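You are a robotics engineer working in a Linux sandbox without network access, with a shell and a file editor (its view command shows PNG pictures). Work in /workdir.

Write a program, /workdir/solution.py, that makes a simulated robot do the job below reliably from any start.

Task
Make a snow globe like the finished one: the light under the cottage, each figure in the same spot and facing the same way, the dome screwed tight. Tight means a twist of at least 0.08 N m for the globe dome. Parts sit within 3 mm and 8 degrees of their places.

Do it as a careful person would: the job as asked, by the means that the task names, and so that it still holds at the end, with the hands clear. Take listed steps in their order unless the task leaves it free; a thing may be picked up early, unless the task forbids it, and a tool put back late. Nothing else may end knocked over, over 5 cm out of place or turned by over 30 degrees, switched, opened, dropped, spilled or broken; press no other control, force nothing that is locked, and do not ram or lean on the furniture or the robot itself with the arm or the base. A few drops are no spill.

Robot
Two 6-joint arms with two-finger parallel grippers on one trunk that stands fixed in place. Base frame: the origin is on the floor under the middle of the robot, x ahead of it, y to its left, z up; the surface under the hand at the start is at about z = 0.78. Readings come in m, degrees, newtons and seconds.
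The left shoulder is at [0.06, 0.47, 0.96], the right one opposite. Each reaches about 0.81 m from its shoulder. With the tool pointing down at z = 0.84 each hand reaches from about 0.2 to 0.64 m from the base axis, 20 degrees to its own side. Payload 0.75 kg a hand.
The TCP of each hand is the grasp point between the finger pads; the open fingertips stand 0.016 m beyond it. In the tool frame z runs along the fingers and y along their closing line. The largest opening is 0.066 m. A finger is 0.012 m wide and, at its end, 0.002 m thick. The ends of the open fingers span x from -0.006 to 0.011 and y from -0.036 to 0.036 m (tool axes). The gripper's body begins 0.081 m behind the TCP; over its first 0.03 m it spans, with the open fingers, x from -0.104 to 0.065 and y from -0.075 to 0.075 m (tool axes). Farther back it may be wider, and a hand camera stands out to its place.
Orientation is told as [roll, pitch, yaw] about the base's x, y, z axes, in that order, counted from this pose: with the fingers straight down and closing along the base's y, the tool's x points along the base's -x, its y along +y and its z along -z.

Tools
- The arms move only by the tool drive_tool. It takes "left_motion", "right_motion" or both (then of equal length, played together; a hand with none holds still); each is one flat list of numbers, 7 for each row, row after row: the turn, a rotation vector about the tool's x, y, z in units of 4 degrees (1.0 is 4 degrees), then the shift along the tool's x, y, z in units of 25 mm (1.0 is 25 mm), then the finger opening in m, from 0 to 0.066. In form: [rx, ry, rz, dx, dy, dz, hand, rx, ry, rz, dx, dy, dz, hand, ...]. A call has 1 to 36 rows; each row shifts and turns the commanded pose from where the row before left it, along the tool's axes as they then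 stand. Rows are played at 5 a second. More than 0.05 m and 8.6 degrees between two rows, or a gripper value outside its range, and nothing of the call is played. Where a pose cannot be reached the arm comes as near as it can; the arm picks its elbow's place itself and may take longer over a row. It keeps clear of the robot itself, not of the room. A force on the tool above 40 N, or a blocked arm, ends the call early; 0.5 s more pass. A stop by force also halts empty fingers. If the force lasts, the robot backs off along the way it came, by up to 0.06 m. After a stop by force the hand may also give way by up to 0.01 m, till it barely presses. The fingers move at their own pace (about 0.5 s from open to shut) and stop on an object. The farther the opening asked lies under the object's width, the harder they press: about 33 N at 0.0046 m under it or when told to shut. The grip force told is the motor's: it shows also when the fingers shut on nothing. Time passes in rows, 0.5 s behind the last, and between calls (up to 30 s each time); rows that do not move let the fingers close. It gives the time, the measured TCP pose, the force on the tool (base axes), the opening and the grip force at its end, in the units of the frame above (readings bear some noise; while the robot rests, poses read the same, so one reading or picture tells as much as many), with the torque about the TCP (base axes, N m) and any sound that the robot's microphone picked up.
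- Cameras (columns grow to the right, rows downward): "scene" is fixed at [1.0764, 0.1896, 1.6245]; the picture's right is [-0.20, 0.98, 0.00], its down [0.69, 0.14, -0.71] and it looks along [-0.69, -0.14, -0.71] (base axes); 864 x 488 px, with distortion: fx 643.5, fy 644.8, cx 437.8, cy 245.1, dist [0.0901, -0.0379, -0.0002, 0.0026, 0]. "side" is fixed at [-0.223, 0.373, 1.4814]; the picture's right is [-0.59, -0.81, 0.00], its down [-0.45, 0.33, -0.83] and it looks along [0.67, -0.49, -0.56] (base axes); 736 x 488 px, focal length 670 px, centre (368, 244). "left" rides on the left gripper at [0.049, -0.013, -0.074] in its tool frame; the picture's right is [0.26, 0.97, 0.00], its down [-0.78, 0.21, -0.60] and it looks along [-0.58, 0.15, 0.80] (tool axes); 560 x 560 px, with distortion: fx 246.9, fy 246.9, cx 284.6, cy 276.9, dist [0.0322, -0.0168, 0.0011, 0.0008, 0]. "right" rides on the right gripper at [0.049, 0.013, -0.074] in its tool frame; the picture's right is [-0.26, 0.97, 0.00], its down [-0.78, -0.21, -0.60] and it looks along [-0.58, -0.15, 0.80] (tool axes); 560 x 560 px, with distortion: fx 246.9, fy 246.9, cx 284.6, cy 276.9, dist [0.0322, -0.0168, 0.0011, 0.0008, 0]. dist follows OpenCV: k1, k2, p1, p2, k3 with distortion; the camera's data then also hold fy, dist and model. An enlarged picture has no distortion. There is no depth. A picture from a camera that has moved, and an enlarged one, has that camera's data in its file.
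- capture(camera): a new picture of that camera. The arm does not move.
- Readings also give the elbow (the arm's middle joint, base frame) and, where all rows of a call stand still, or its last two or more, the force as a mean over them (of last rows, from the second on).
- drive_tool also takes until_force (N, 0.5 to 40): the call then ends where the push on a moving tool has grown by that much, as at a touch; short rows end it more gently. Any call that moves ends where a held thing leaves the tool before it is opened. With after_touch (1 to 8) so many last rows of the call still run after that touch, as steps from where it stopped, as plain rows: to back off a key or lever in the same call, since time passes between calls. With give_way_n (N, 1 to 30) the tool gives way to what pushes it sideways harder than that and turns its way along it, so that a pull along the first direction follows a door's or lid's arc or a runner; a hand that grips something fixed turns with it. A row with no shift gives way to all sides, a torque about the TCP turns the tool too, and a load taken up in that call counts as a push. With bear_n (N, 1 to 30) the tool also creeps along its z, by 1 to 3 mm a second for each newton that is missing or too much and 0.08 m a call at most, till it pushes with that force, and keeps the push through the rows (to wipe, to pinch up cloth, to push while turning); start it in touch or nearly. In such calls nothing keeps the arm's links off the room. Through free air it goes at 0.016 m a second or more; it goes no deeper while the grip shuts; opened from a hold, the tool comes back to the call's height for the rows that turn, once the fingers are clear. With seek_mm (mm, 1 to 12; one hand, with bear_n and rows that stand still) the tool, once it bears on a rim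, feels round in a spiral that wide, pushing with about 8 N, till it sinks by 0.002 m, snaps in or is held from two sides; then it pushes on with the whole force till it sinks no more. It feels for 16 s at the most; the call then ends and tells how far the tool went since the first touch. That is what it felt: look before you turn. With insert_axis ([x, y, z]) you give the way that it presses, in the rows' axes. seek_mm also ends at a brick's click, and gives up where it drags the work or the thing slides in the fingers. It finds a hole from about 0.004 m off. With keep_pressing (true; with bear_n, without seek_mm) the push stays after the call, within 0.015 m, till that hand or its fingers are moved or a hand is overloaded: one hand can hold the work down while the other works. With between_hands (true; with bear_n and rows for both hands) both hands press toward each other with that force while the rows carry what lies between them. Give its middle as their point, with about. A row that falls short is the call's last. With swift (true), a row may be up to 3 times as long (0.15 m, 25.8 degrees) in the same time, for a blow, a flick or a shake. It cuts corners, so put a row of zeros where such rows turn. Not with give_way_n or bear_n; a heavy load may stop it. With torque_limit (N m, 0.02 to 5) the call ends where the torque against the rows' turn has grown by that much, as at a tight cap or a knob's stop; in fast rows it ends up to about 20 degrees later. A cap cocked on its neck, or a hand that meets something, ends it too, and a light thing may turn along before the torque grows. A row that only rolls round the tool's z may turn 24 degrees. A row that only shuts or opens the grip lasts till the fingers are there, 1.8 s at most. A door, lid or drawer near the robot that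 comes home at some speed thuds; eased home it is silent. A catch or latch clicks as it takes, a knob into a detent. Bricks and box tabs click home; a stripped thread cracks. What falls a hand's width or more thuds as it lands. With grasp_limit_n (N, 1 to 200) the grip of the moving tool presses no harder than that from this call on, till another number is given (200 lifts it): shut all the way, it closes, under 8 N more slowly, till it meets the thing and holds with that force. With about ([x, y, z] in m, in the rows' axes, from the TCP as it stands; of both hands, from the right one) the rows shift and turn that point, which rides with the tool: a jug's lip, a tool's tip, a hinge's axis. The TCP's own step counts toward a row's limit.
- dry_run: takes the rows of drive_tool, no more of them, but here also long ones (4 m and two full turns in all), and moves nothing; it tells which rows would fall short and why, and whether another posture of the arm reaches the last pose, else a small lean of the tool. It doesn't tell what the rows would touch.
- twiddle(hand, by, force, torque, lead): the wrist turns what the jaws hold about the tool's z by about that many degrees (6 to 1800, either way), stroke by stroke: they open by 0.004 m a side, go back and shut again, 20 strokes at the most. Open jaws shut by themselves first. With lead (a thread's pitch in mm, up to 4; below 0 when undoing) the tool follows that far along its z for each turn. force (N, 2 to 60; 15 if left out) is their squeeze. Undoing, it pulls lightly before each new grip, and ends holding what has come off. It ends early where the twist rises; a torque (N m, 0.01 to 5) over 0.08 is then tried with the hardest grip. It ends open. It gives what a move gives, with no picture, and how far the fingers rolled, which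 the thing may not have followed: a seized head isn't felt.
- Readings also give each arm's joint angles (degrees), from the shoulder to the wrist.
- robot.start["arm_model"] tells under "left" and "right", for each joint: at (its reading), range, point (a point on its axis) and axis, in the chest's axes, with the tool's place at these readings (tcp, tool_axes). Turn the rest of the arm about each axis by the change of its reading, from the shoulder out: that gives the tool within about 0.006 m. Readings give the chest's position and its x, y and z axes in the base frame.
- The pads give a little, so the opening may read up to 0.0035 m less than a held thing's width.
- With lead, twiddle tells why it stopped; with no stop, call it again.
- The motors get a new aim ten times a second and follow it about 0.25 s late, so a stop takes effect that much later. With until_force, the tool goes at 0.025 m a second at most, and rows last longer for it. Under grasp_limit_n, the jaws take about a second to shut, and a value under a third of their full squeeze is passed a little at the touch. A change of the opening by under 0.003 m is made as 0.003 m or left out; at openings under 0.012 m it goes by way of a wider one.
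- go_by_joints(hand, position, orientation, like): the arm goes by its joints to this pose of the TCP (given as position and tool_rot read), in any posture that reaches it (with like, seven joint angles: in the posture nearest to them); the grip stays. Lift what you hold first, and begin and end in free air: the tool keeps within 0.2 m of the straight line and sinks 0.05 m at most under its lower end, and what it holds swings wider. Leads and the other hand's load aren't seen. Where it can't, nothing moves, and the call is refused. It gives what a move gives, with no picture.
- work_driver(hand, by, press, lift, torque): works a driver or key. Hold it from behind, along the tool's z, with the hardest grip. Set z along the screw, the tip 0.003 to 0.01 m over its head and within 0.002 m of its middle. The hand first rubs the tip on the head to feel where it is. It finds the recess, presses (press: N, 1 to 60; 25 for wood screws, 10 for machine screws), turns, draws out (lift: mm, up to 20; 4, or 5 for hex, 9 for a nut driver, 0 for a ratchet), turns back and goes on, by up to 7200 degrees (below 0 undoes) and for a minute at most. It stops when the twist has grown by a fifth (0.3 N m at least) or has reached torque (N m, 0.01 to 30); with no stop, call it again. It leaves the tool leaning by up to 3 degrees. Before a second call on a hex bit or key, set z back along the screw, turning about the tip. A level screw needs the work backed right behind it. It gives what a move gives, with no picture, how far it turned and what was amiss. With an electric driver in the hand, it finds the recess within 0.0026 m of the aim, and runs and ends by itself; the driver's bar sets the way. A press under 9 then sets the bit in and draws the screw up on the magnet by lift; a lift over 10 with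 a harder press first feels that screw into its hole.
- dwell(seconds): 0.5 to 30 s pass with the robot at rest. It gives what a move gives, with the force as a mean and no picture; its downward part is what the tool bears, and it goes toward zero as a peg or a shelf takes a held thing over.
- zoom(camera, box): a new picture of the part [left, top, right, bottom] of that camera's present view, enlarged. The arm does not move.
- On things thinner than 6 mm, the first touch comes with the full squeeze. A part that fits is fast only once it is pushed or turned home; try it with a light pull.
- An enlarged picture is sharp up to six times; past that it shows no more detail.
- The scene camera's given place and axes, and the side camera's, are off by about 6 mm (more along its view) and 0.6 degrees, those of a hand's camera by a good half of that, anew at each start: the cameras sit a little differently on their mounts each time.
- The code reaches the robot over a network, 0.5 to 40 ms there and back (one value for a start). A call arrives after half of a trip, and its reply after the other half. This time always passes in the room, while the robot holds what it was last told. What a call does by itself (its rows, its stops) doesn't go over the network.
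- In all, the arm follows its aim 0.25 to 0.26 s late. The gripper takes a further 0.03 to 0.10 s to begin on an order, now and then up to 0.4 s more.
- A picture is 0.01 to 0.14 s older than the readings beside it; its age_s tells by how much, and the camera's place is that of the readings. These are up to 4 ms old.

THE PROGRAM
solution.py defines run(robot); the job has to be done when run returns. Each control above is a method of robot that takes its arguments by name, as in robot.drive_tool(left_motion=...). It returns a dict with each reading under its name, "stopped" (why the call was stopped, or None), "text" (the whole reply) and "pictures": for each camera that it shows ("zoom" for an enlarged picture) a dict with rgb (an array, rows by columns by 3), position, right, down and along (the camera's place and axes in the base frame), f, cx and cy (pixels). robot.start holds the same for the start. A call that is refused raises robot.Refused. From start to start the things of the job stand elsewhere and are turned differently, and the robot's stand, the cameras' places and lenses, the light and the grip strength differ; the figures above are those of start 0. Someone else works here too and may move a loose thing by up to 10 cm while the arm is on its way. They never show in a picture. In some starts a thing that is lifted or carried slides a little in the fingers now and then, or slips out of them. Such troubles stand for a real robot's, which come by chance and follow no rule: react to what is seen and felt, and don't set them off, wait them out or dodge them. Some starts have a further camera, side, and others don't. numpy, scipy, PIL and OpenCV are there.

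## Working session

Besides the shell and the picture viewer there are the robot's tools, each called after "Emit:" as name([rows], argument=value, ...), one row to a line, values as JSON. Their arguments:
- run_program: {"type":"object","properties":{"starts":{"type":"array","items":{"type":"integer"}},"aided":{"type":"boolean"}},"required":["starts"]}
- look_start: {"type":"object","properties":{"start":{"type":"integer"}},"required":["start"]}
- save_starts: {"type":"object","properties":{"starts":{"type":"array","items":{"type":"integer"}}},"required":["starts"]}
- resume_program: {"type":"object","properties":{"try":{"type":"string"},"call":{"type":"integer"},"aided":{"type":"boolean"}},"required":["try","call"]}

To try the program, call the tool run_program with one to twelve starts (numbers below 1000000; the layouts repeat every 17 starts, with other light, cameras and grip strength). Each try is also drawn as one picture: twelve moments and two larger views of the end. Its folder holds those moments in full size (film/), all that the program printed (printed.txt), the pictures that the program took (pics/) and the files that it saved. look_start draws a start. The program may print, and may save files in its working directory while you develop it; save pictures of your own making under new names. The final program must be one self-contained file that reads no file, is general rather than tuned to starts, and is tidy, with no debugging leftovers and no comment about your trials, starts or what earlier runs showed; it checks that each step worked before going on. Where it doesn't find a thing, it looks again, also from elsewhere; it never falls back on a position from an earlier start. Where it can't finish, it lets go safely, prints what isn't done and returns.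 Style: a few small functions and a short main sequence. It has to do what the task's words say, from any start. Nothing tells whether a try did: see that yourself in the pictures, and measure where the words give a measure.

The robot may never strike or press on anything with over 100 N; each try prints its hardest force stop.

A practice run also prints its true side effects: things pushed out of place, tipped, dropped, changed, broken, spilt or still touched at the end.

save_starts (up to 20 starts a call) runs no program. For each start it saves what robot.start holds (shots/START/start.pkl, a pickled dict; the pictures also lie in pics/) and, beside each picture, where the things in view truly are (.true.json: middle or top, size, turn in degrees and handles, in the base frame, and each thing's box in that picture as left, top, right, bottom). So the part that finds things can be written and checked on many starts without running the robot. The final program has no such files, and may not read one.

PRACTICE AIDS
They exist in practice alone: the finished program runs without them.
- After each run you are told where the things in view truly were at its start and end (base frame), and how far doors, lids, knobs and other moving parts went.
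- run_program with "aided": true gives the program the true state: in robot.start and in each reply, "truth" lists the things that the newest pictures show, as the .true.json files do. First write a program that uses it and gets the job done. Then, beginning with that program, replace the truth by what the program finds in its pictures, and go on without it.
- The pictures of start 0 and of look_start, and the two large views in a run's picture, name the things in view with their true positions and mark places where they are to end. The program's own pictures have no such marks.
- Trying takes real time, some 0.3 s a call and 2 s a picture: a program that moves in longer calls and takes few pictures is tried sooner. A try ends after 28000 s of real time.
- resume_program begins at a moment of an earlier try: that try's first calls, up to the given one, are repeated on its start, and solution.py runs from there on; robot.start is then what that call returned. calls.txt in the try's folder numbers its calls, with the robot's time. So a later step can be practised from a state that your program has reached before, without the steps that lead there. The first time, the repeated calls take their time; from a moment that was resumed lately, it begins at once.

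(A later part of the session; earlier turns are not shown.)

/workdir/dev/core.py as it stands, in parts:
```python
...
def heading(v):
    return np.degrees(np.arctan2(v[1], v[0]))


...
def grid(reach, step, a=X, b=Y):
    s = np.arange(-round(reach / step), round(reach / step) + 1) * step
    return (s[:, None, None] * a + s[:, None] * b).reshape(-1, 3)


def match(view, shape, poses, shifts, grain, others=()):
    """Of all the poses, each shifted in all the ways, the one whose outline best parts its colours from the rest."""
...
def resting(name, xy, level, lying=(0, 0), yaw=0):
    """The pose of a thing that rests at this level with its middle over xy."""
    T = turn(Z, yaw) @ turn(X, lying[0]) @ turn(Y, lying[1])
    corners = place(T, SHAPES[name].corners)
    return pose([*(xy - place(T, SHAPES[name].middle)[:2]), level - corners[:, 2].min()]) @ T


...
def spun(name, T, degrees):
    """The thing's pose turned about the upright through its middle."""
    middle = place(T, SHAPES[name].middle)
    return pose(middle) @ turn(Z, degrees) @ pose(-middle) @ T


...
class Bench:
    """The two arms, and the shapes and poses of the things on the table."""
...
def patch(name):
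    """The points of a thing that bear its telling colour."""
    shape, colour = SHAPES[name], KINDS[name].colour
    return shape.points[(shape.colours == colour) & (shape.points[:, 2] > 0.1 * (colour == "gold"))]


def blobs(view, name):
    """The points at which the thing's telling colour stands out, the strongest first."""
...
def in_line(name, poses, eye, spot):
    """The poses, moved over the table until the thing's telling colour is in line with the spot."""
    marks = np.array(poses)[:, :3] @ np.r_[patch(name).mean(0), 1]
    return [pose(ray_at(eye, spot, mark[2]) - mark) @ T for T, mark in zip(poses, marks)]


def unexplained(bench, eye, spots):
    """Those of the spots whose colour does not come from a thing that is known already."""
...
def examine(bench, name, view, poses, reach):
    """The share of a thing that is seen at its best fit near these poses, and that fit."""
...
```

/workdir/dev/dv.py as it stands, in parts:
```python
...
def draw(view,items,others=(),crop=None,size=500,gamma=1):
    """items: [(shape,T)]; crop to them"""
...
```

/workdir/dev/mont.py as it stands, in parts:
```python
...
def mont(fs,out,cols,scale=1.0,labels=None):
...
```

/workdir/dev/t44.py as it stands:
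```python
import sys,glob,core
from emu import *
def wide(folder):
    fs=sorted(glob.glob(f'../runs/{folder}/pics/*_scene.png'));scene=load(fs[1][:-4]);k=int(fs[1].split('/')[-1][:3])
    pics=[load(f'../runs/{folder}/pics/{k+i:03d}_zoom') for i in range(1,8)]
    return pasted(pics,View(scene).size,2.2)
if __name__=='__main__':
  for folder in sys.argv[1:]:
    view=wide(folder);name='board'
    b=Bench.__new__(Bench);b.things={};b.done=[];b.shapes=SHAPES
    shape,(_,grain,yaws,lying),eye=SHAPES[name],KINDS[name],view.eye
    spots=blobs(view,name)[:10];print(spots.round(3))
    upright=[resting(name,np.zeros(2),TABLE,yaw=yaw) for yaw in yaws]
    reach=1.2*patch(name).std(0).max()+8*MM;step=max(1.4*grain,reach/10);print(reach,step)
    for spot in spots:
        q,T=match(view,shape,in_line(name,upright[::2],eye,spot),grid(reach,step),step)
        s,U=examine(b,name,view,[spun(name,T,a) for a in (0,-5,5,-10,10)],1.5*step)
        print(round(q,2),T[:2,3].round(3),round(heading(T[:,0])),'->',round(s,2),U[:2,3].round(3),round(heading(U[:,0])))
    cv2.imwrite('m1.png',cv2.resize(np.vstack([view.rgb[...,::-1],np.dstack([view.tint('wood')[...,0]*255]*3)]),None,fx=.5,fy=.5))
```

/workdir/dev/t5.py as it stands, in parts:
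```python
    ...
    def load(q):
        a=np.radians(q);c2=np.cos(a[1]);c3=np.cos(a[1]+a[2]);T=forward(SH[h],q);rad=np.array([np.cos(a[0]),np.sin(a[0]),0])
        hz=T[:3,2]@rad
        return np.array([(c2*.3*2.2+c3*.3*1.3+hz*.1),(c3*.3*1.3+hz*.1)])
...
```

View /workdir/dev/m1.png

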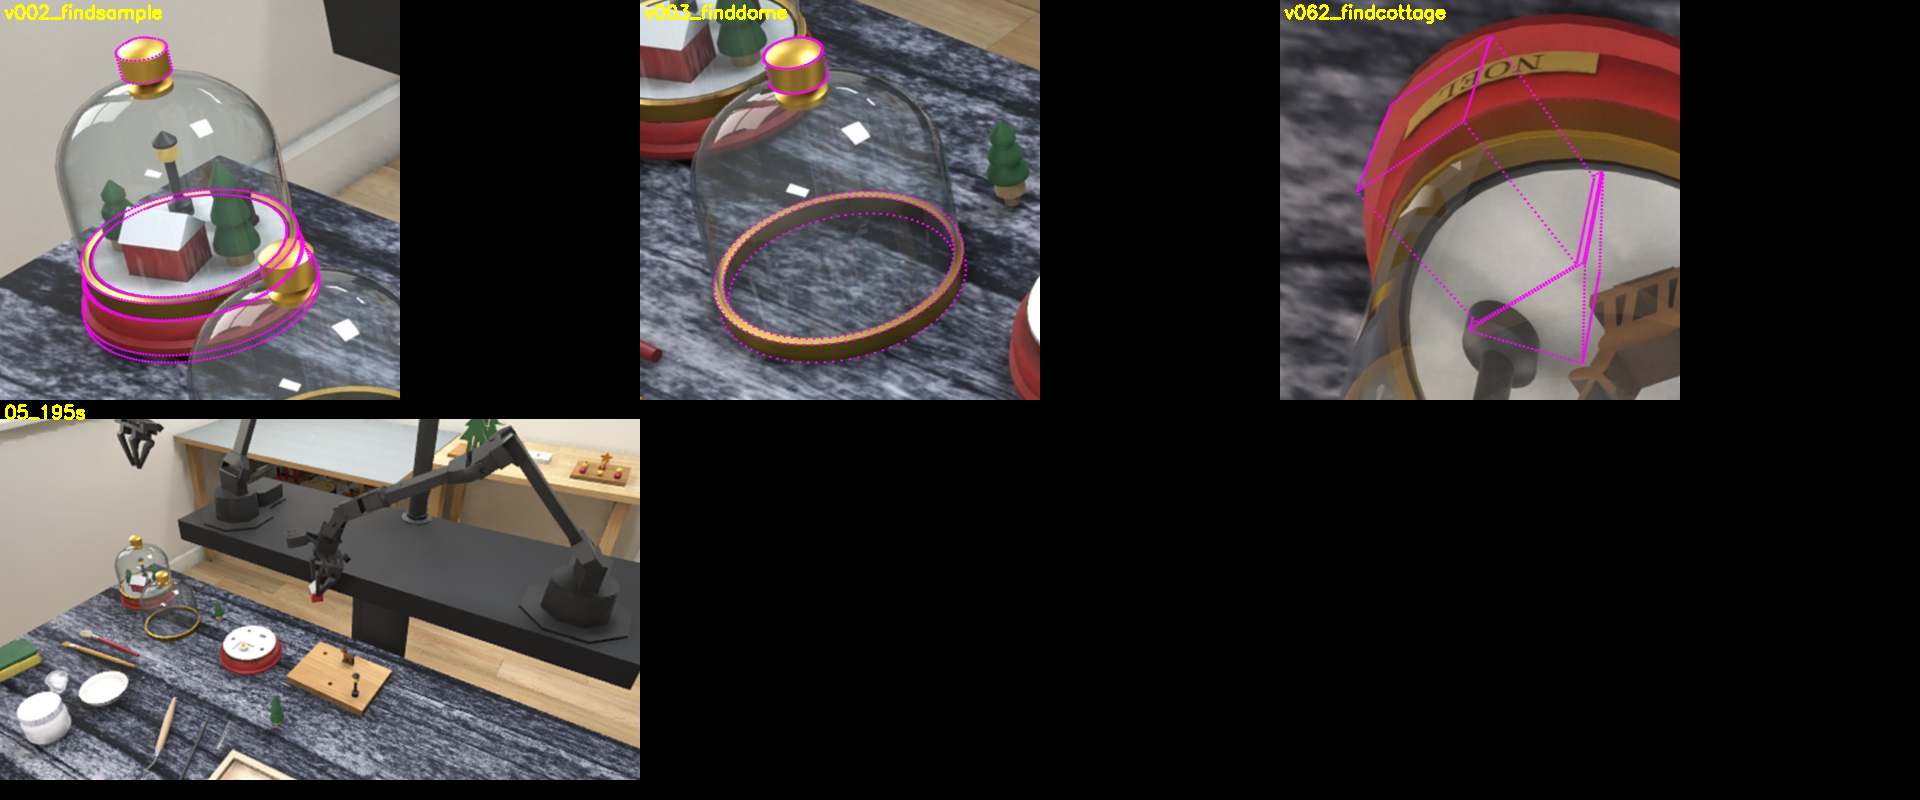

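```bash
cd /workdir/dev; cat > t48.py <<'E'
import sys,pickle,core
from t44 import *
folder,name=sys.argv[1:3]
view=wide(folder);cps=sorted(int(f.split('cp')[-1][:-4]) for f in glob.glob(f'../runs/{folder}/cp*.pkl'))
st=pickle.load(open(f'../runs/{folder}/cp{cps[1]}.pkl','rb'))
b=Bench.__new__(Bench);b.done=[];b.shapes=SHAPES;ks=list(KINDS);b.things={n:T for n,T in st['things'].items() if ks.index(n)<ks.index(name)}
shape,(_,grain,yaws,lying),eye=SHAPES[name],KINDS[name][:4],view.eye
spots=unexplained(b,eye,blobs(view,name));print(len(spots));spots=spots[:30]
upright=[resting(name,np.zeros(2),TABLE,yaw=yaw) for yaw in yaws]
reach=1.2*patch(name).std(0).max()+8*MM;step=max(1.4*grain,reach/10);ims=[]
rough=[(*match(view,shape,in_line(name,upright[::2],eye,spot),grid(reach,step),step),i) for i,spot in enumerate(spots)]
for q,T,i in sorted(rough,key=first)[::-1][:10]:
    s,U=examine(b,name,view,[spun(name,T,a) for a in (0,-5,5,-10,10)],1.5*step)
    print(i,round(q,2),T[:2,3].round(3),round(heading(T[:,0])),'->',round(s,2),U[:3,3].round(3),round(heading(U[:,0])));ims.append(draw(view,[(shape,U)],size=280))
print(spots[:,:2].round(2).tolist())
mont(ims,'m1.png',5,1)
E
python3 t48.py 050_start229 deer; python3 - <<'E'
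import re,glob,collections
d=collections.defaultdict(list)
for f in sorted(glob.glob('/workdir/runs/0[345]*/log.txt')):
    if int(f.split('/')[3][:3])<38: continue
    for l in open(f):
        if 'SURVEY' in l:
            for m in re.findall(r'([a-z]{3}) (\d+) 0\.',l): d[m[0]].append(int(m[1]))
for k,v in d.items(): print(k,len(v),sorted(v)[:14],'median',sorted(v)[len(v)//2])
E
```

```text
150
0 0.74 [0.416 0.119] -80 -> 0.62 [0.422 0.121 0.786] -91
9 0.71 [ 0.243 -0.43 ] 60 -> 0.66 [ 0.242 -0.431  0.78 ] 48
2 0.7 [ 0.246 -0.426] 60 -> 0.66 [ 0.242 -0.431  0.78 ] 48
21 0.61 [0.267 0.185] 20 -> 0.26 [0.268 0.189 0.78 ] 19
16 0.6 [0.25 0.18] 20 -> 0.29 [0.245 0.181 0.78 ] 19
27 0.59 [0.324 0.205] 20 -> 0.17 [0.318 0.206 0.78 ] 19
25 0.58 [0.313 0.201] 20 -> 0.23 [0.313 0.204 0.78 ] 19
24 0.57 [0.326 0.205] 20 -> 0.22 [0.327 0.209 0.78 ] 19
1 0.54 [0.242 0.03 ] 20 -> 0.46 [0.247 0.032 0.78 ] 27
10 0.48 [0.518 0.198] -100 -> 0.25 [0.517 0.197 0.78 ] -91
[[0.43, 0.12], [0.23, 0.01], [0.27, -0.4], [0.23, -0.28], [0.23, -0.32], [0.23, -0.23], [0.54, 0.2], [0.23, -0.17], [0.54, 0.15], [0.23, -0.42], [0.54, 0.17], [0.23, -0.37], [0.23, -0.03], [0.23, -0.07], [0.54, 0.1], [0.53, 0.06], [0.23, 0.18], [0.44, 0.21], [0.46, 0.21], [0.68, -0.36], [0.5, 0.21], [0.25, 0.19], [0.66, -0.28], [0.67, -0.31], [0.35, 0.21], [0.3, 0.2], [0.66, -0.23], [0.31, 0.21], [0.69, -0.4], [0.26, -0.16]]
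sam 43 [33, 39, 39, 39, 39, 39, 39, 40, 40, 40, 48, 48, 48, 48] median 50
pli 52 [31, 32, 37, 52, 64, 64, 64, 64, 64, 65, 65, 66, 66, 66] median 67
dom 45 [31, 50, 51, 52, 55, 57, 58, 58, 58, 58, 59, 60, 62, 62] median 65
boa 38 [47, 72, 72, 74, 80, 80, 82, 82, 83, 84, 84, 84, 85, 85] median 88
cot 49 [55, 83, 88, 89, 89, 89, 89, 89, 89, 92, 92, 92, 93, 93] median 97
tal 144 [49, 50, 50, 50, 51, 51, 51, 51, 51, 51, 51, 51, 51, 51] median 85
sma 38 [78, 78, 78, 80, 80, 81, 81, 82, 84, 84, 84, 84, 84, 84] median 85
lan 99 [56, 57, 57, 57, 57, 57, 58, 58, 58, 58, 58, 58, 58, 58] median 70
dee 58 [45, 46, 47, 47, 48, 48, 54, 69, 69, 70, 71, 71, 71, 73] median 77
lig 74 [45, 45, 45, 46, 49, 49, 50, 51, 54, 54, 54, 56, 56, 60] median 76
```

```bash
cd /workdir; ls; wc -l src/*.py; ls dev | head -100
```

```text
dev
pics
runs
shots
solution.py
src
start0
  191 src/a_geom.py
  202 src/b_view.py
   34 src/c_kin.py
  158 src/d_arm.py
  175 src/e_plan.py
  197 src/f_bench.py
  285 src/g_skills.py
   78 src/h_main.py
 1320 total
__pycache__
build.py
cam0.py
col.pkl
collect.py
core.py
core_old.py
data.py
dv.py
ed.py
emu.py
ex.py
full.py
harness.py
hd.py
judge.py
kin.pkl
last.sh
lib0.py
m1.png
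m3.png
mont.py
pecks.sh
plot.py
res.sh
shapes0.py
sol_048.py
sol_aided.py
sv.py
t1.py
t10.py
t11.py
t12.py
t13.py
t14.py
t15.py
t16.py
t17.py
t18.py
t19.py
t2.py
t20.py
t21.py
t22.py
t23.py
t24.py
t25.py
t25b.py
t26.py
t27.py
t28.py
t29.py
t3.py
t30.py
t31.py
t31b.py
t31c.py
t32.py
t32b.py
t33.py
t34.py
t35.py
t36.py
t37.py
t38.py
t39.py
t4.py
t40.py
t41.py
t42.py
t43.py
t44.py
t45.py
t46.py
t47.py
t48.py
t5.py
t6.py
t7.py
t8.py
t9.py
truth.txt
undo.py
v.png
x1.py
x2.py
```

```bash
cd /workdir; cat src/a_geom.py src/b_view.py
```

```text
import collections
import copy
import itertools
import operator

import cv2
import numpy as np
from scipy.spatial import ConvexHull
from scipy.spatial.transform import Rotation

MM, TABLE = 0.001, 0.78
X, Y, Z = np.eye(3)
inv = np.linalg.inv
norm = np.linalg.norm
first = operator.itemgetter(0)


# ---------------------------------------------------------------- poses (4 x 4 matrices)

def pose(p=(0, 0, 0), R=np.eye(3)):
    T = np.eye(4)
    T[:3, :3], T[:3, 3] = R, p
    return T


def turn(axis, degrees):
    return pose(R=cv2.Rodrigues(np.radians(degrees) * np.asarray(axis, float))[0])


def raised(T, height):
    return pose(height * Z) @ T


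def rotvec(T):
    return Rotation.from_matrix(T[:3, :3]).as_rotvec()


def place(T, points):
    return points @ T[:3, :3].T + T[:3, 3]


def unit(v):
    return v / (norm(v, axis=-1, keepdims=True) + 1e-12)


def nudged(T, step):
    """T shifted by step[:3] and turned about its own origin by step[3:], in outer axes."""
    return pose(T[:3, 3] + step[:3], cv2.Rodrigues(np.array(step[3:], float))[0] @ T[:3, :3])


def step_to(A, B):
    return np.r_[B[:3, 3] - A[:3, 3], rotvec(B @ inv(A))]


def angle(a, b):
    return np.degrees(np.arccos(np.clip(unit(a) @ unit(b), -1, 1)))


def heading(v):
    return np.degrees(np.arctan2(v[1], v[0]))


# ---------------------------------------------------------------- shapes

class Shape:
    """A body made of convex pieces (colour, corners in mm), with points along its edges."""

    def __init__(self, *pieces, spacing=0.8):
        self.pieces, self.planes, rows = pieces, [], []
        for k, (_, corners) in enumerate(pieces):
            hull = ConvexHull(np.array(corners, float) * MM)
            faces = hull.equations
            self.planes.append(faces[np.unique(faces.round(5), axis=0, return_index=True)[1]])
            for i, c in itertools.product(range(len(faces)), range(3)):
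                j = hull.neighbors[i, c]
                if j > i and faces[i, :3] @ faces[j, :3] < 0.99999:
                    a, b = hull.points[np.delete(hull.simplices[i], c)]
                    n = max(1, round(norm(b - a) / (spacing * MM)))
                    rows += [[*(a + (b - a) * (s + 0.5) / n), *unit(b - a), *faces[i, :3], *faces[j, :3], k]
                             for s in range(n)]
        rows = np.array(rows)
        colours = np.array([colour for colour, _ in pieces])[rows[:, 12].astype(int)]
        seam = np.zeros(len(rows), bool)
        for (colour, _), planes in zip(pieces, self.planes):
            for one, other in (rows[:, 6:9], rows[:, 9:12]), (rows[:, 9:12], rows[:, 6:9]):
                seam |= (colours == colour) & (depth(planes, rows[:, :3] + (0.4 * one - 0.1 * other) * MM) < 0)
        self.points, self.along, self.left, self.right = np.split(rows[~seam, :12], 4, axis=1)
        self.colours = colours[~seam]
        self.corners = np.vstack([corners for _, corners in pieces]) * MM
        self.middle = (self.corners.min(0) + self.corners.max(0)) / 2
        self.radius = norm(self.corners - self.middle, axis=1).max()

    def hides(self, eye, points):
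        """Which of the points (own frame) cannot be seen from the eye."""
        hidden = np.zeros(len(points), bool)
        for planes in self.planes:
            start = planes[:, :3] @ eye[:, None] + planes[:, 3:] + 0.03 * MM
            rate = planes[:, :3] @ (points - eye).T
            at = -start / np.where(abs(rate) < 1e-12, 1e-12, rate)
            hidden |= np.where(rate < 0, at, 0).max(0) < np.where(rate >= 0, at, 1).min(0).clip(max=1)
        return hidden

    def outline(self, T, eye, others=()):
        """The visible edges at pose T: points, outward and lengthwise directions, colours, and which are creases."""
        own_eye = place(inv(T), eye)
        ray = self.points - own_eye
        a, b = (ray * self.left).sum(1), (ray * self.right).sum(1)
        crease = (a < 0) & (b < 0) & ((self.left * self.right).sum(1) < 0.75)
        keep = np.flatnonzero((a * b < 0) | crease)
        keep = keep[~self.hides(own_eye, self.points[keep])]
        for shape, U in others:
            keep = keep[~shape.hides(place(inv(U), eye), place(inv(U) @ T, self.points[keep]))]
        out = unit(np.cross(self.along[keep], ray[keep]))
        out *= np.sign((out * (self.left + self.right)[keep]).sum(1) + 1e-9)[:, None]
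        return (place(T, self.points[keep]), out @ T[:3, :3].T, self.along[keep] @ T[:3, :3].T,
                self.colours[keep], crease[keep])


def depth(planes, points):
    """Roughly how far the points lie outside a convex piece (below 0: inside)."""
    return (points @ planes[:, :3].T + planes[:, 3]).max(-1)


def lathe(*rings, at=(0, 0), sides=36):
    a = np.linspace(0, 2 * np.pi, sides, endpoint=False)
    return np.vstack([np.c_[at[0] + r * np.cos(a), at[1] + r * np.sin(a), z + 0 * a] for r, z in rings])


def hoop(inner, outer, height, sides=48):
    corners = lathe((inner, 0), (inner, height), (outer, 0), (outer, height), sides=sides).reshape(4, sides, 3)
    return [corners[:, [k - 1, k]].reshape(-1, 3) for k in range(sides)]


def box(xs, ys, zs):
    return np.array(list(itertools.product(xs, ys, zs)))


def slab(half, *xz):
    return np.array([(x, y, z) for x, z in xz for y in (-half, half)])


def fir(*tiers):
    return Shape(("tan", lathe((3.2, 0), (4, 0.8), (4, 9.5))), ("tan", lathe((8, 9.5), (8, 19.5))),
                 *[("green", lathe((r, z), (r, z + 3), (top_r, top_z))) for r, z, top_r, top_z in tiers])


FINGER = np.array([[16, 0, 9.3, 0, 1.85], [-25, -14.5, 17.7, 3.9, 19.3], [-75, -22, 34, 3, 32]])  # z, x span, y span


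def fingers(gap, stages=2):
    """The two fingers in the tool's frame; with one stage, only their well-known outer ends."""
    cuts = [[box((a, b), side * (gap / MM / 2 + np.array([c, d])), [z]) for z, a, b, c, d in FINGER] for side in (-1, 1)]
    return Shape(*[("black", np.vstack(cut[k:k + 2])) for cut in cuts for k in range(stages)], spacing=stages ** 4)


DEER_SIDE = [
    [(-11.4, 13.3), (-8.4, 13.3), (-7.7, 24.3), (-10.5, 24.3)], [(-6.4, 13.3), (-3.6, 13.3), (-4.1, 24.3), (-6.7, 24.3)],
    [(1.2, 13.3), (4.1, 13.3), (4.3, 24.3), (1.6, 24.3)], [(6.5, 13.3), (9.3, 13.3), (8.3, 24.3), (5.5, 24.3)],
    [(-10.5, 24.1), (8.3, 24.3), (9.5, 28.8), (8.8, 31.1), (4.6, 33.2), (-7.7, 32.8), (-10.7, 30.3), (-11.3, 27.8)],
    [(4.6, 33.2), (7.3, 39.6), (10.3, 40), (10.7, 35.6), (8.8, 31.1)],
    [(10.3, 40), (14.7, 38.8), (15.5, 36.9), (14.2, 35.1), (10.7, 35.6)],
    [(3.8, 46.5), (4.9, 47.1), (8.7, 40.8), (7.3, 39.6)], [(11.1, 46.6), (12.3, 46.1), (10.3, 40), (8.7, 40.8)],
    [(-14, 32.7), (-13, 33.9), (-9.4, 31.8), (-11, 29.8)]]
SHAPES = {
    "light": Shape(("pale", lathe((7.2, 0), (8, 0.8), (8, 16))), ("yellow", lathe((4, 16), (4, 21), (2, 24)))),
    "cottage": Shape(("red", box((-18, 18), (-14, 14), (0, 26))),
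                     ("white", np.vstack([box((-19, 19), (-16, 16), (26, 26.4)), box((-19, 19), [0], [41])]))),
    "tall fir": fir((12.9, 19.5, 7.05, 38.17), (10.57, 38.17, 4.56, 56.83), (7.69, 56.83, 0.7, 75.5)),
    "small fir": fir((10.91, 19.5, 5.95, 30.83), (8.93, 30.83, 3.87, 42.17), (6.55, 42.17, 0.6, 53.5)),
    "lantern": Shape(("black", lathe((3.2, 0), (4, 0.8), (4, 9.5))), ("black", lathe((7, 9.5), (7, 17.5), (3, 20.5))),
                     ("black", lathe((3, 20.5), (3, 48.5))), ("yellow", lathe((6, 48.5), (6, 57.5))),
                     ("black", lathe((7, 57.5), (7, 59.5), (1, 65.5)))),
    "deer": Shape(("brown", box((-7, 7), (-4, 4), (0, 9.5))), ("brown", box((-13, 13), (-4, 4), (9.5, 13.4))),
                  *[("brown", slab(4, *corners)) for corners in DEER_SIDE]),
    "board": Shape(("wood", box((-85, 85), (-62.5, 62.5), (15.8, 16))),
                   ("brown", box((-84.8, 84.8), (-62.3, 62.3), (0, 15.9))), spacing=3),
    "dome": Shape(*[("gold", arc) for arc in hoop(55.6, 60, 11.2)],
                  ("gold", lathe((13.1, 123.4), (13.1, 137.3), (7, 141), sides=108)), spacing=3.5),
    "plinth": Shape(("red", lathe((66, 0), (66, 5), sides=72)), ("red", lathe((63, 5), (63, 10), (61, 25), sides=72)),
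                    ("white", lathe((54.05, 35.9), (54.05, 36), sides=72)),
                    *[("hole", lathe((4.25, 36), (4.25, 36.02), at=at, sides=24)) for at in ((-36, 8), (36, 8), (22, -30))],
                    ("hole", box((-21.25, -6.75), (-32.25, -23.75), (36, 36.02))),
                    ("white", box((-18.4, 18.4), (7.6, 36.4), (36, 36.02))), spacing=1.5),
}
SEATS = {  # where each part's foot belongs in the plinth's frame, as in the finished globe
    "light": (0, 22, 25), "cottage": (0, 22, 32), "tall fir": (-36, 8, 26.5), "small fir": (36, 8, 26.5),
    "deer": (-14, -28, 26.5), "lantern": (22, -30, 26.5), "dome": (0, 0, 25)}
RIMS = {"light": 7, "cottage": 4, "dome": 11}      # how deep each goes into the plinth (mm); pegs go 9.5 mm deep
THREAD, PITCH = 6.5 * MM, 4 * MM                   # how high above its seat the loose dome rests, and its way in one turn
SHAPES["sample"] = Shape(*SHAPES["plinth"].pieces[:2], ("gold", lathe((60, 25), (60, 36.2), sides=48)),
                         ("white", lathe((54, 36.2), (54, 36.3))), ("gold", SHAPES["dome"].pieces[-1][1][::3] + 25 * Z), spacing=2)


# ---------------------------------------------------------------- pictures and pose fitting

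TINTS = {  # ln(red / green), ln(blue / green), how far each may be off, and the range of brightness
    "white": (0, 0, 0.08, 0.1, 110, 999), "pale": (0, 0, 0.08, 0.1, 40, 999),
    "black": (0.04, -0.03, 0.18, 0.2, 1, 110), "hole": (0, 0, 9, 9, 1, 170),
    "red": (0.95, -0.03, 0.55, 0.2, 25, 999), "green": (-0.42, -0.33, 0.27, 0.26, 9, 999),
    "yellow": (0.12, -0.72, 0.16, 0.33, 80, 999), "gold": (0.15, -0.6, 0.16, 0.35, 45, 999),
    "tan": (0.13, -0.26, 0.12, 0.15, 45, 999), "pane": (0.1, -0.56, 0.18, 0.42, 60, 999),
    "brown": (0.3, -0.32, 0.26, 0.33, 9, 175), "wood": (0.2, -0.34, 0.12, 0.2, 55, 999)}


class View:
    """One picture with its camera, whose pose is `frame`."""

    def __init__(self, picture):
        self.rgb = cv2.GaussianBlur(np.asarray(picture["rgb"], np.float32), (0, 0), 0.7)
        self.frame = pose(picture["position"], np.c_[picture["right"], picture["down"], picture["along"]])
        self.f = np.array([picture["f"], picture.get("fy", picture["f"])])
        self.centre = np.array([picture["cx"], picture["cy"]])
        self.k1, self.k2 = picture.get("dist", (0, 0))[:2]
        self.size = np.array(self.rgb.shape[1::-1])
        self.tints = {}

    @property
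    def eye(self):
        return self.frame[:3, 3]

    def pixels(self, points):
        x, y, z = np.tensordot(self.frame[:3, :3], points - self.eye, (0, -1))
        z = z.clip(0.005)
        r = ((x * x + y * y) / (z * z)).clip(max=3)
        scale = (1 + self.k1 * r + self.k2 * r * r) / z
        return np.stack([self.centre[0] + self.f[0] * scale * x, self.centre[1] + self.f[1] * scale * y], -1)

    def pixel_size(self, point):
        return max((point - self.eye) @ self.frame[:3, 2], 0.02) / self.f[0]

    def shows(self, points, margin=2):
        uv = self.pixels(points)
        return ((uv > margin) & (uv < self.size - 1 - margin)).all(-1)

    def sample(self, image, points, border=cv2.BORDER_CONSTANT):
        """The image's values at a two-dimensional array of points in space."""
        uv = self.pixels(points).astype(np.float32) - 0.5
        return cv2.remap(image, uv[..., 0], uv[..., 1], cv2.INTER_LINEAR, borderMode=border)

    def tint(self, colour):
        """For each pixel: how well it suits the colour (0 to 1), and its own colour on a scale where 1 is a clear step."""
        if colour not in self.tints:
            u, v, du, dv, dark, bright = TINTS[colour]
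            r, g, b = np.log(self.rgb + 8).transpose(2, 0, 1)
            light = self.rgb.max(2) + 1
            miss = ((r - g - u) / du) ** 2 + ((b - g - v) / dv) ** 2
            suits = 1 / (1 + miss ** 3 + (dark / light) ** 8 + (light / bright) ** 8)
            self.tints[colour] = np.dstack([suits, np.sqrt(self.rgb) / 3])
        return self.tints[colour]


def enlarged(robot, camera, view, points, margin):
    """A new picture of the part of the camera's view that holds the points, with a margin (m) round them."""
    uv = view.pixels(points).clip(0, view.size)
    span = np.ptp(uv, axis=0) + 2 * margin / view.pixel_size(points.mean(0))
    half = view.size * np.clip((span / view.size).max(), 1 / 6, 1) / 2
    centre = ((uv.min(0) + uv.max(0)) / 2).clip(half, view.size - half)
    return robot.zoom(camera=camera, box=np.r_[centre - half, centre + half].round().tolist())["pictures"]["zoom"]


def pasted(pictures, size, scale):
    """One view, enlarged by scale, made of several pictures of the same camera."""
    whole = {key: value * scale if key in ("f", "cx", "cy") else value for key, value in pictures[0].items()}
    canvas = np.zeros((round(size[1] * scale), round(size[0] * scale), 3), np.uint8)
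    for part in pictures:
        s = whole["f"] / part["f"]
        shift = [whole[c] - s * part[c] + (s - 1) / 2 for c in ("cx", "cy")]
        cv2.warpAffine(part["rgb"], np.c_[s * np.eye(2), shift], canvas.shape[1::-1], canvas, borderMode=cv2.BORDER_TRANSPARENT)
    return View({**whole, "rgb": canvas})


def grid(reach, step, a=X, b=Y):
    s = np.arange(-round(reach / step), round(reach / step) + 1) * step
    return (s[:, None, None] * a + s[:, None] * b).reshape(-1, 3)


def match(view, shape, poses, shifts, grain, others=()):
    """Of all the poses, each shifted in all the ways, the one whose outline best parts its colours from the rest."""
    best = 0.0, poses[0]
    for T in poses:
        points, out, _, colours, crease = shape.outline(T, view.eye, others)
        score, total, counted = np.zeros(len(shifts)), 0, view.shows(points) & ~crease
        for colour in set(colours[counted]):
            k = np.flatnonzero((colours == colour) & counted)
            weight, k = min(len(k), 40) ** 0.5, k[::len(k) // 40 + 1]
            inner, outer = (view.sample(view.tint(colour), points[k] + s * out[k] + shifts[:, None]) for s in (-grain, grain))
            contrast = np.sqrt((inner - outer) ** 2 @ np.ones(4, np.float32)).clip(max=1)
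            score += weight * np.log(0.02 + (inner[..., 0] * (0.2 + 0.8 * contrast)).mean(1))
            total += weight
        if total and np.exp(score.max() / total) > best[0]:
            best = np.exp(score.max() / total), pose(shifts[score.argmax()]) @ T
    return best


def edge_candidates(view, outline, reach):
    """For each outline point, offsets (m) of the picture's edges across it, and how well each suits."""
    points, out, along, colours, crease = outline
    pixel = view.pixel_size(points.mean(0))
    n = int(np.clip(reach / pixel, 4, 80)) + 3
    offsets = np.arange(-n, n + 1) * pixel
    across = points[:, None] + out[:, None] * offsets[:, None]
    rgb = np.mean([view.sample(view.rgb, across + s * pixel * along[:, None], cv2.BORDER_REPLICATE) for s in (-1.5, 0, 1.5)], 0)
    slope = norm(rgb[:, 2:] - rgb[:, :-2], axis=2) / np.sqrt(rgb[:, 1:-1].mean(2) + 20)
    before, mid, after = slope[:, 1:-3], slope[:, 2:-2], slope[:, 3:-1]
    shift = 0.5 * (before - after) / np.minimum(before - 2 * mid + after, -1e-6)
    sharp = (mid - 0.5 * (slope[:, :-4] + slope[:, 4:])).clip(0) * ((mid > before) & (mid >= after))
    tint = np.zeros(across.shape[:2])
    for colour in set(colours):
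        tint[colours == colour] = view.sample(view.tint(colour), across[colours == colour])[..., 0]
    inner, outer = tint[:, :-6], tint[:, 6:]
    suits = np.where(crease[:, None], np.maximum(inner, outer), inner * (1 - 0.3 * outer))
    return offsets[3:-3] + pixel * shift.clip(-0.5, 0.5), sharp ** 2 / (sharp ** 2 + 0.3 ** 2) * (0.1 + 0.9 * suits), pixel


def refine(view, shape, T, spread, reach=2 * MM, others=(), pivot=None):
    """Fit the shape's pose to the picture's edges. `spread` is how far T may be off (mm x 3, degrees x 3) at the pivot,
    or else at its origin. Gives the pose and the share of its outline that was found."""
    start, share, lever = T, 0.0, np.eye(6)
    lever[:3, 3:] = 0 if pivot is None else np.cross(np.eye(3), pivot - T[:3, 3]).T
    prior = lever.T @ np.diag((np.array(spread) * np.r_[MM, MM, MM, np.radians([1, 1, 1])]) ** -2.0) @ lever
    for width in reach * np.array([1, 0.6, 0.3, 0.12, 0.05]):
        outline = shape.outline(T, view.eye, others)
        outline = [a[view.shows(outline[0])] for a in outline]
        points, out, crease = outline[0], outline[1], outline[4]
        if (~crease).sum() < 12:
            return start, 0.0
        offsets, weight, pixel = edge_candidates(view, outline, 2 * width)
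        J = np.c_[out, np.cross(points - T[:3, 3], out)]
        step, drift = np.zeros(6), step_to(start, T)
        for sigma in np.maximum(width * np.linspace(0.7, 0.35, 6), 0.8 * pixel):
            w = weight * np.exp(-0.5 * ((offsets - (J @ step)[:, None]) / sigma) ** 2)
            w /= (w.sum(1, keepdims=True) + 0.15) * (sigma + 0.1 * MM) ** 2 * len(points) / 100
            step = np.linalg.solve(J.T @ (J * w.sum(1)[:, None]) + prior, J.T @ (w * offsets).sum(1) - prior @ drift)
        T = nudged(T, step)
        near = abs(offsets - (J @ step)[:, None]) < pixel + 0.15 * MM
        share = (weight * near).max(1)[~crease].mean()
    return T, share


def support(view, shape, T, others):
    """How well the picture bears out a pose: the length of the edges that are found in it, times their share."""
    outline = shape.outline(T, view.eye, others)
    if len(outline[0]) < 3:
        return 0.0
    offsets, weight, pixel = edge_candidates(view, outline, 0)
    lengths = norm(np.cross(outline[2], unit(outline[0] - view.eye)), axis=1)
    return ((weight * (abs(offsets) < pixel + 0.15 * MM)).max(1) @ lengths) ** 2 / lengths.sum()


# ---------------------------------------------------------------- finding things

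Kind = collections.namedtuple("Kind", "colour grain yaws lying")
KINDS = {  # telling colour, search step, yaws to try, and how else it may lie (turns about its x and y)
    "plinth": Kind("white", 2.5 * MM, range(0, 360, 6), []),
    "sample": Kind("gold", 2.5 * MM, [0], []),
    "dome": Kind("gold", 2.5 * MM, [0], []),
    "board": Kind("wood", 3 * MM, range(0, 180, 3), []),
    "cottage": Kind("red", 1.5 * MM, range(0, 180, 10), [(137.4, 0), (85.6, 0), (0, 87.8)]),
    "tall fir": Kind("green", 1.5 * MM, [0], [(0, 97.1)]),
    "small fir": Kind("green", 1.5 * MM, [0], [(0, 99.9)]),
    "lantern": Kind("yellow", 1.2 * MM, [0], [(0, 90)]),
    "deer": Kind("brown", 1.2 * MM, range(0, 360, 10), [(90, 0), (-90, 0)]),
    "light": Kind("yellow", 1.2 * MM, [0], [(0, 90)])}


def resting(name, xy, level, lying=(0, 0), yaw=0):
    """The pose of a thing that rests at this level with its middle over xy."""
    T = turn(Z, yaw) @ turn(X, lying[0]) @ turn(Y, lying[1])
    corners = place(T, SHAPES[name].corners)
    return pose([*(xy - place(T, SHAPES[name].middle)[:2]), level - corners[:, 2].min()]) @ T


def facing(view, T):
    """The cottage's pose, turned so that its window is on the side where it is seen; None if no long wall tells."""
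    for U in (T, T @ turn(Z, 180)):
        window = place(U, np.array([7, -14, 14]) * MM + grid(4 * MM, MM, X, Z))
        if unit(window[0] - view.eye) @ U[:3, 1] > 0.22:
            pane, wall = (view.sample(view.tint(colour), window[None])[..., 0].mean() for colour in ("pane", "red"))
            if pane > 0.3 or wall > 0.6:
                return U if pane > 0.3 else U @ turn(Z, 180)
    return None


def faced(name, view, T):
    """A thing's pose, put right if it is the cottage and the view shows it the other way round."""
    U = facing(view, T) if name == "cottage" else None
    return T if U is None else U


def spun(name, T, degrees):
    """The thing's pose turned about the upright through its middle."""
    middle = place(T, SHAPES[name].middle)
    return pose(middle) @ turn(Z, degrees) @ pose(-middle) @ T
```

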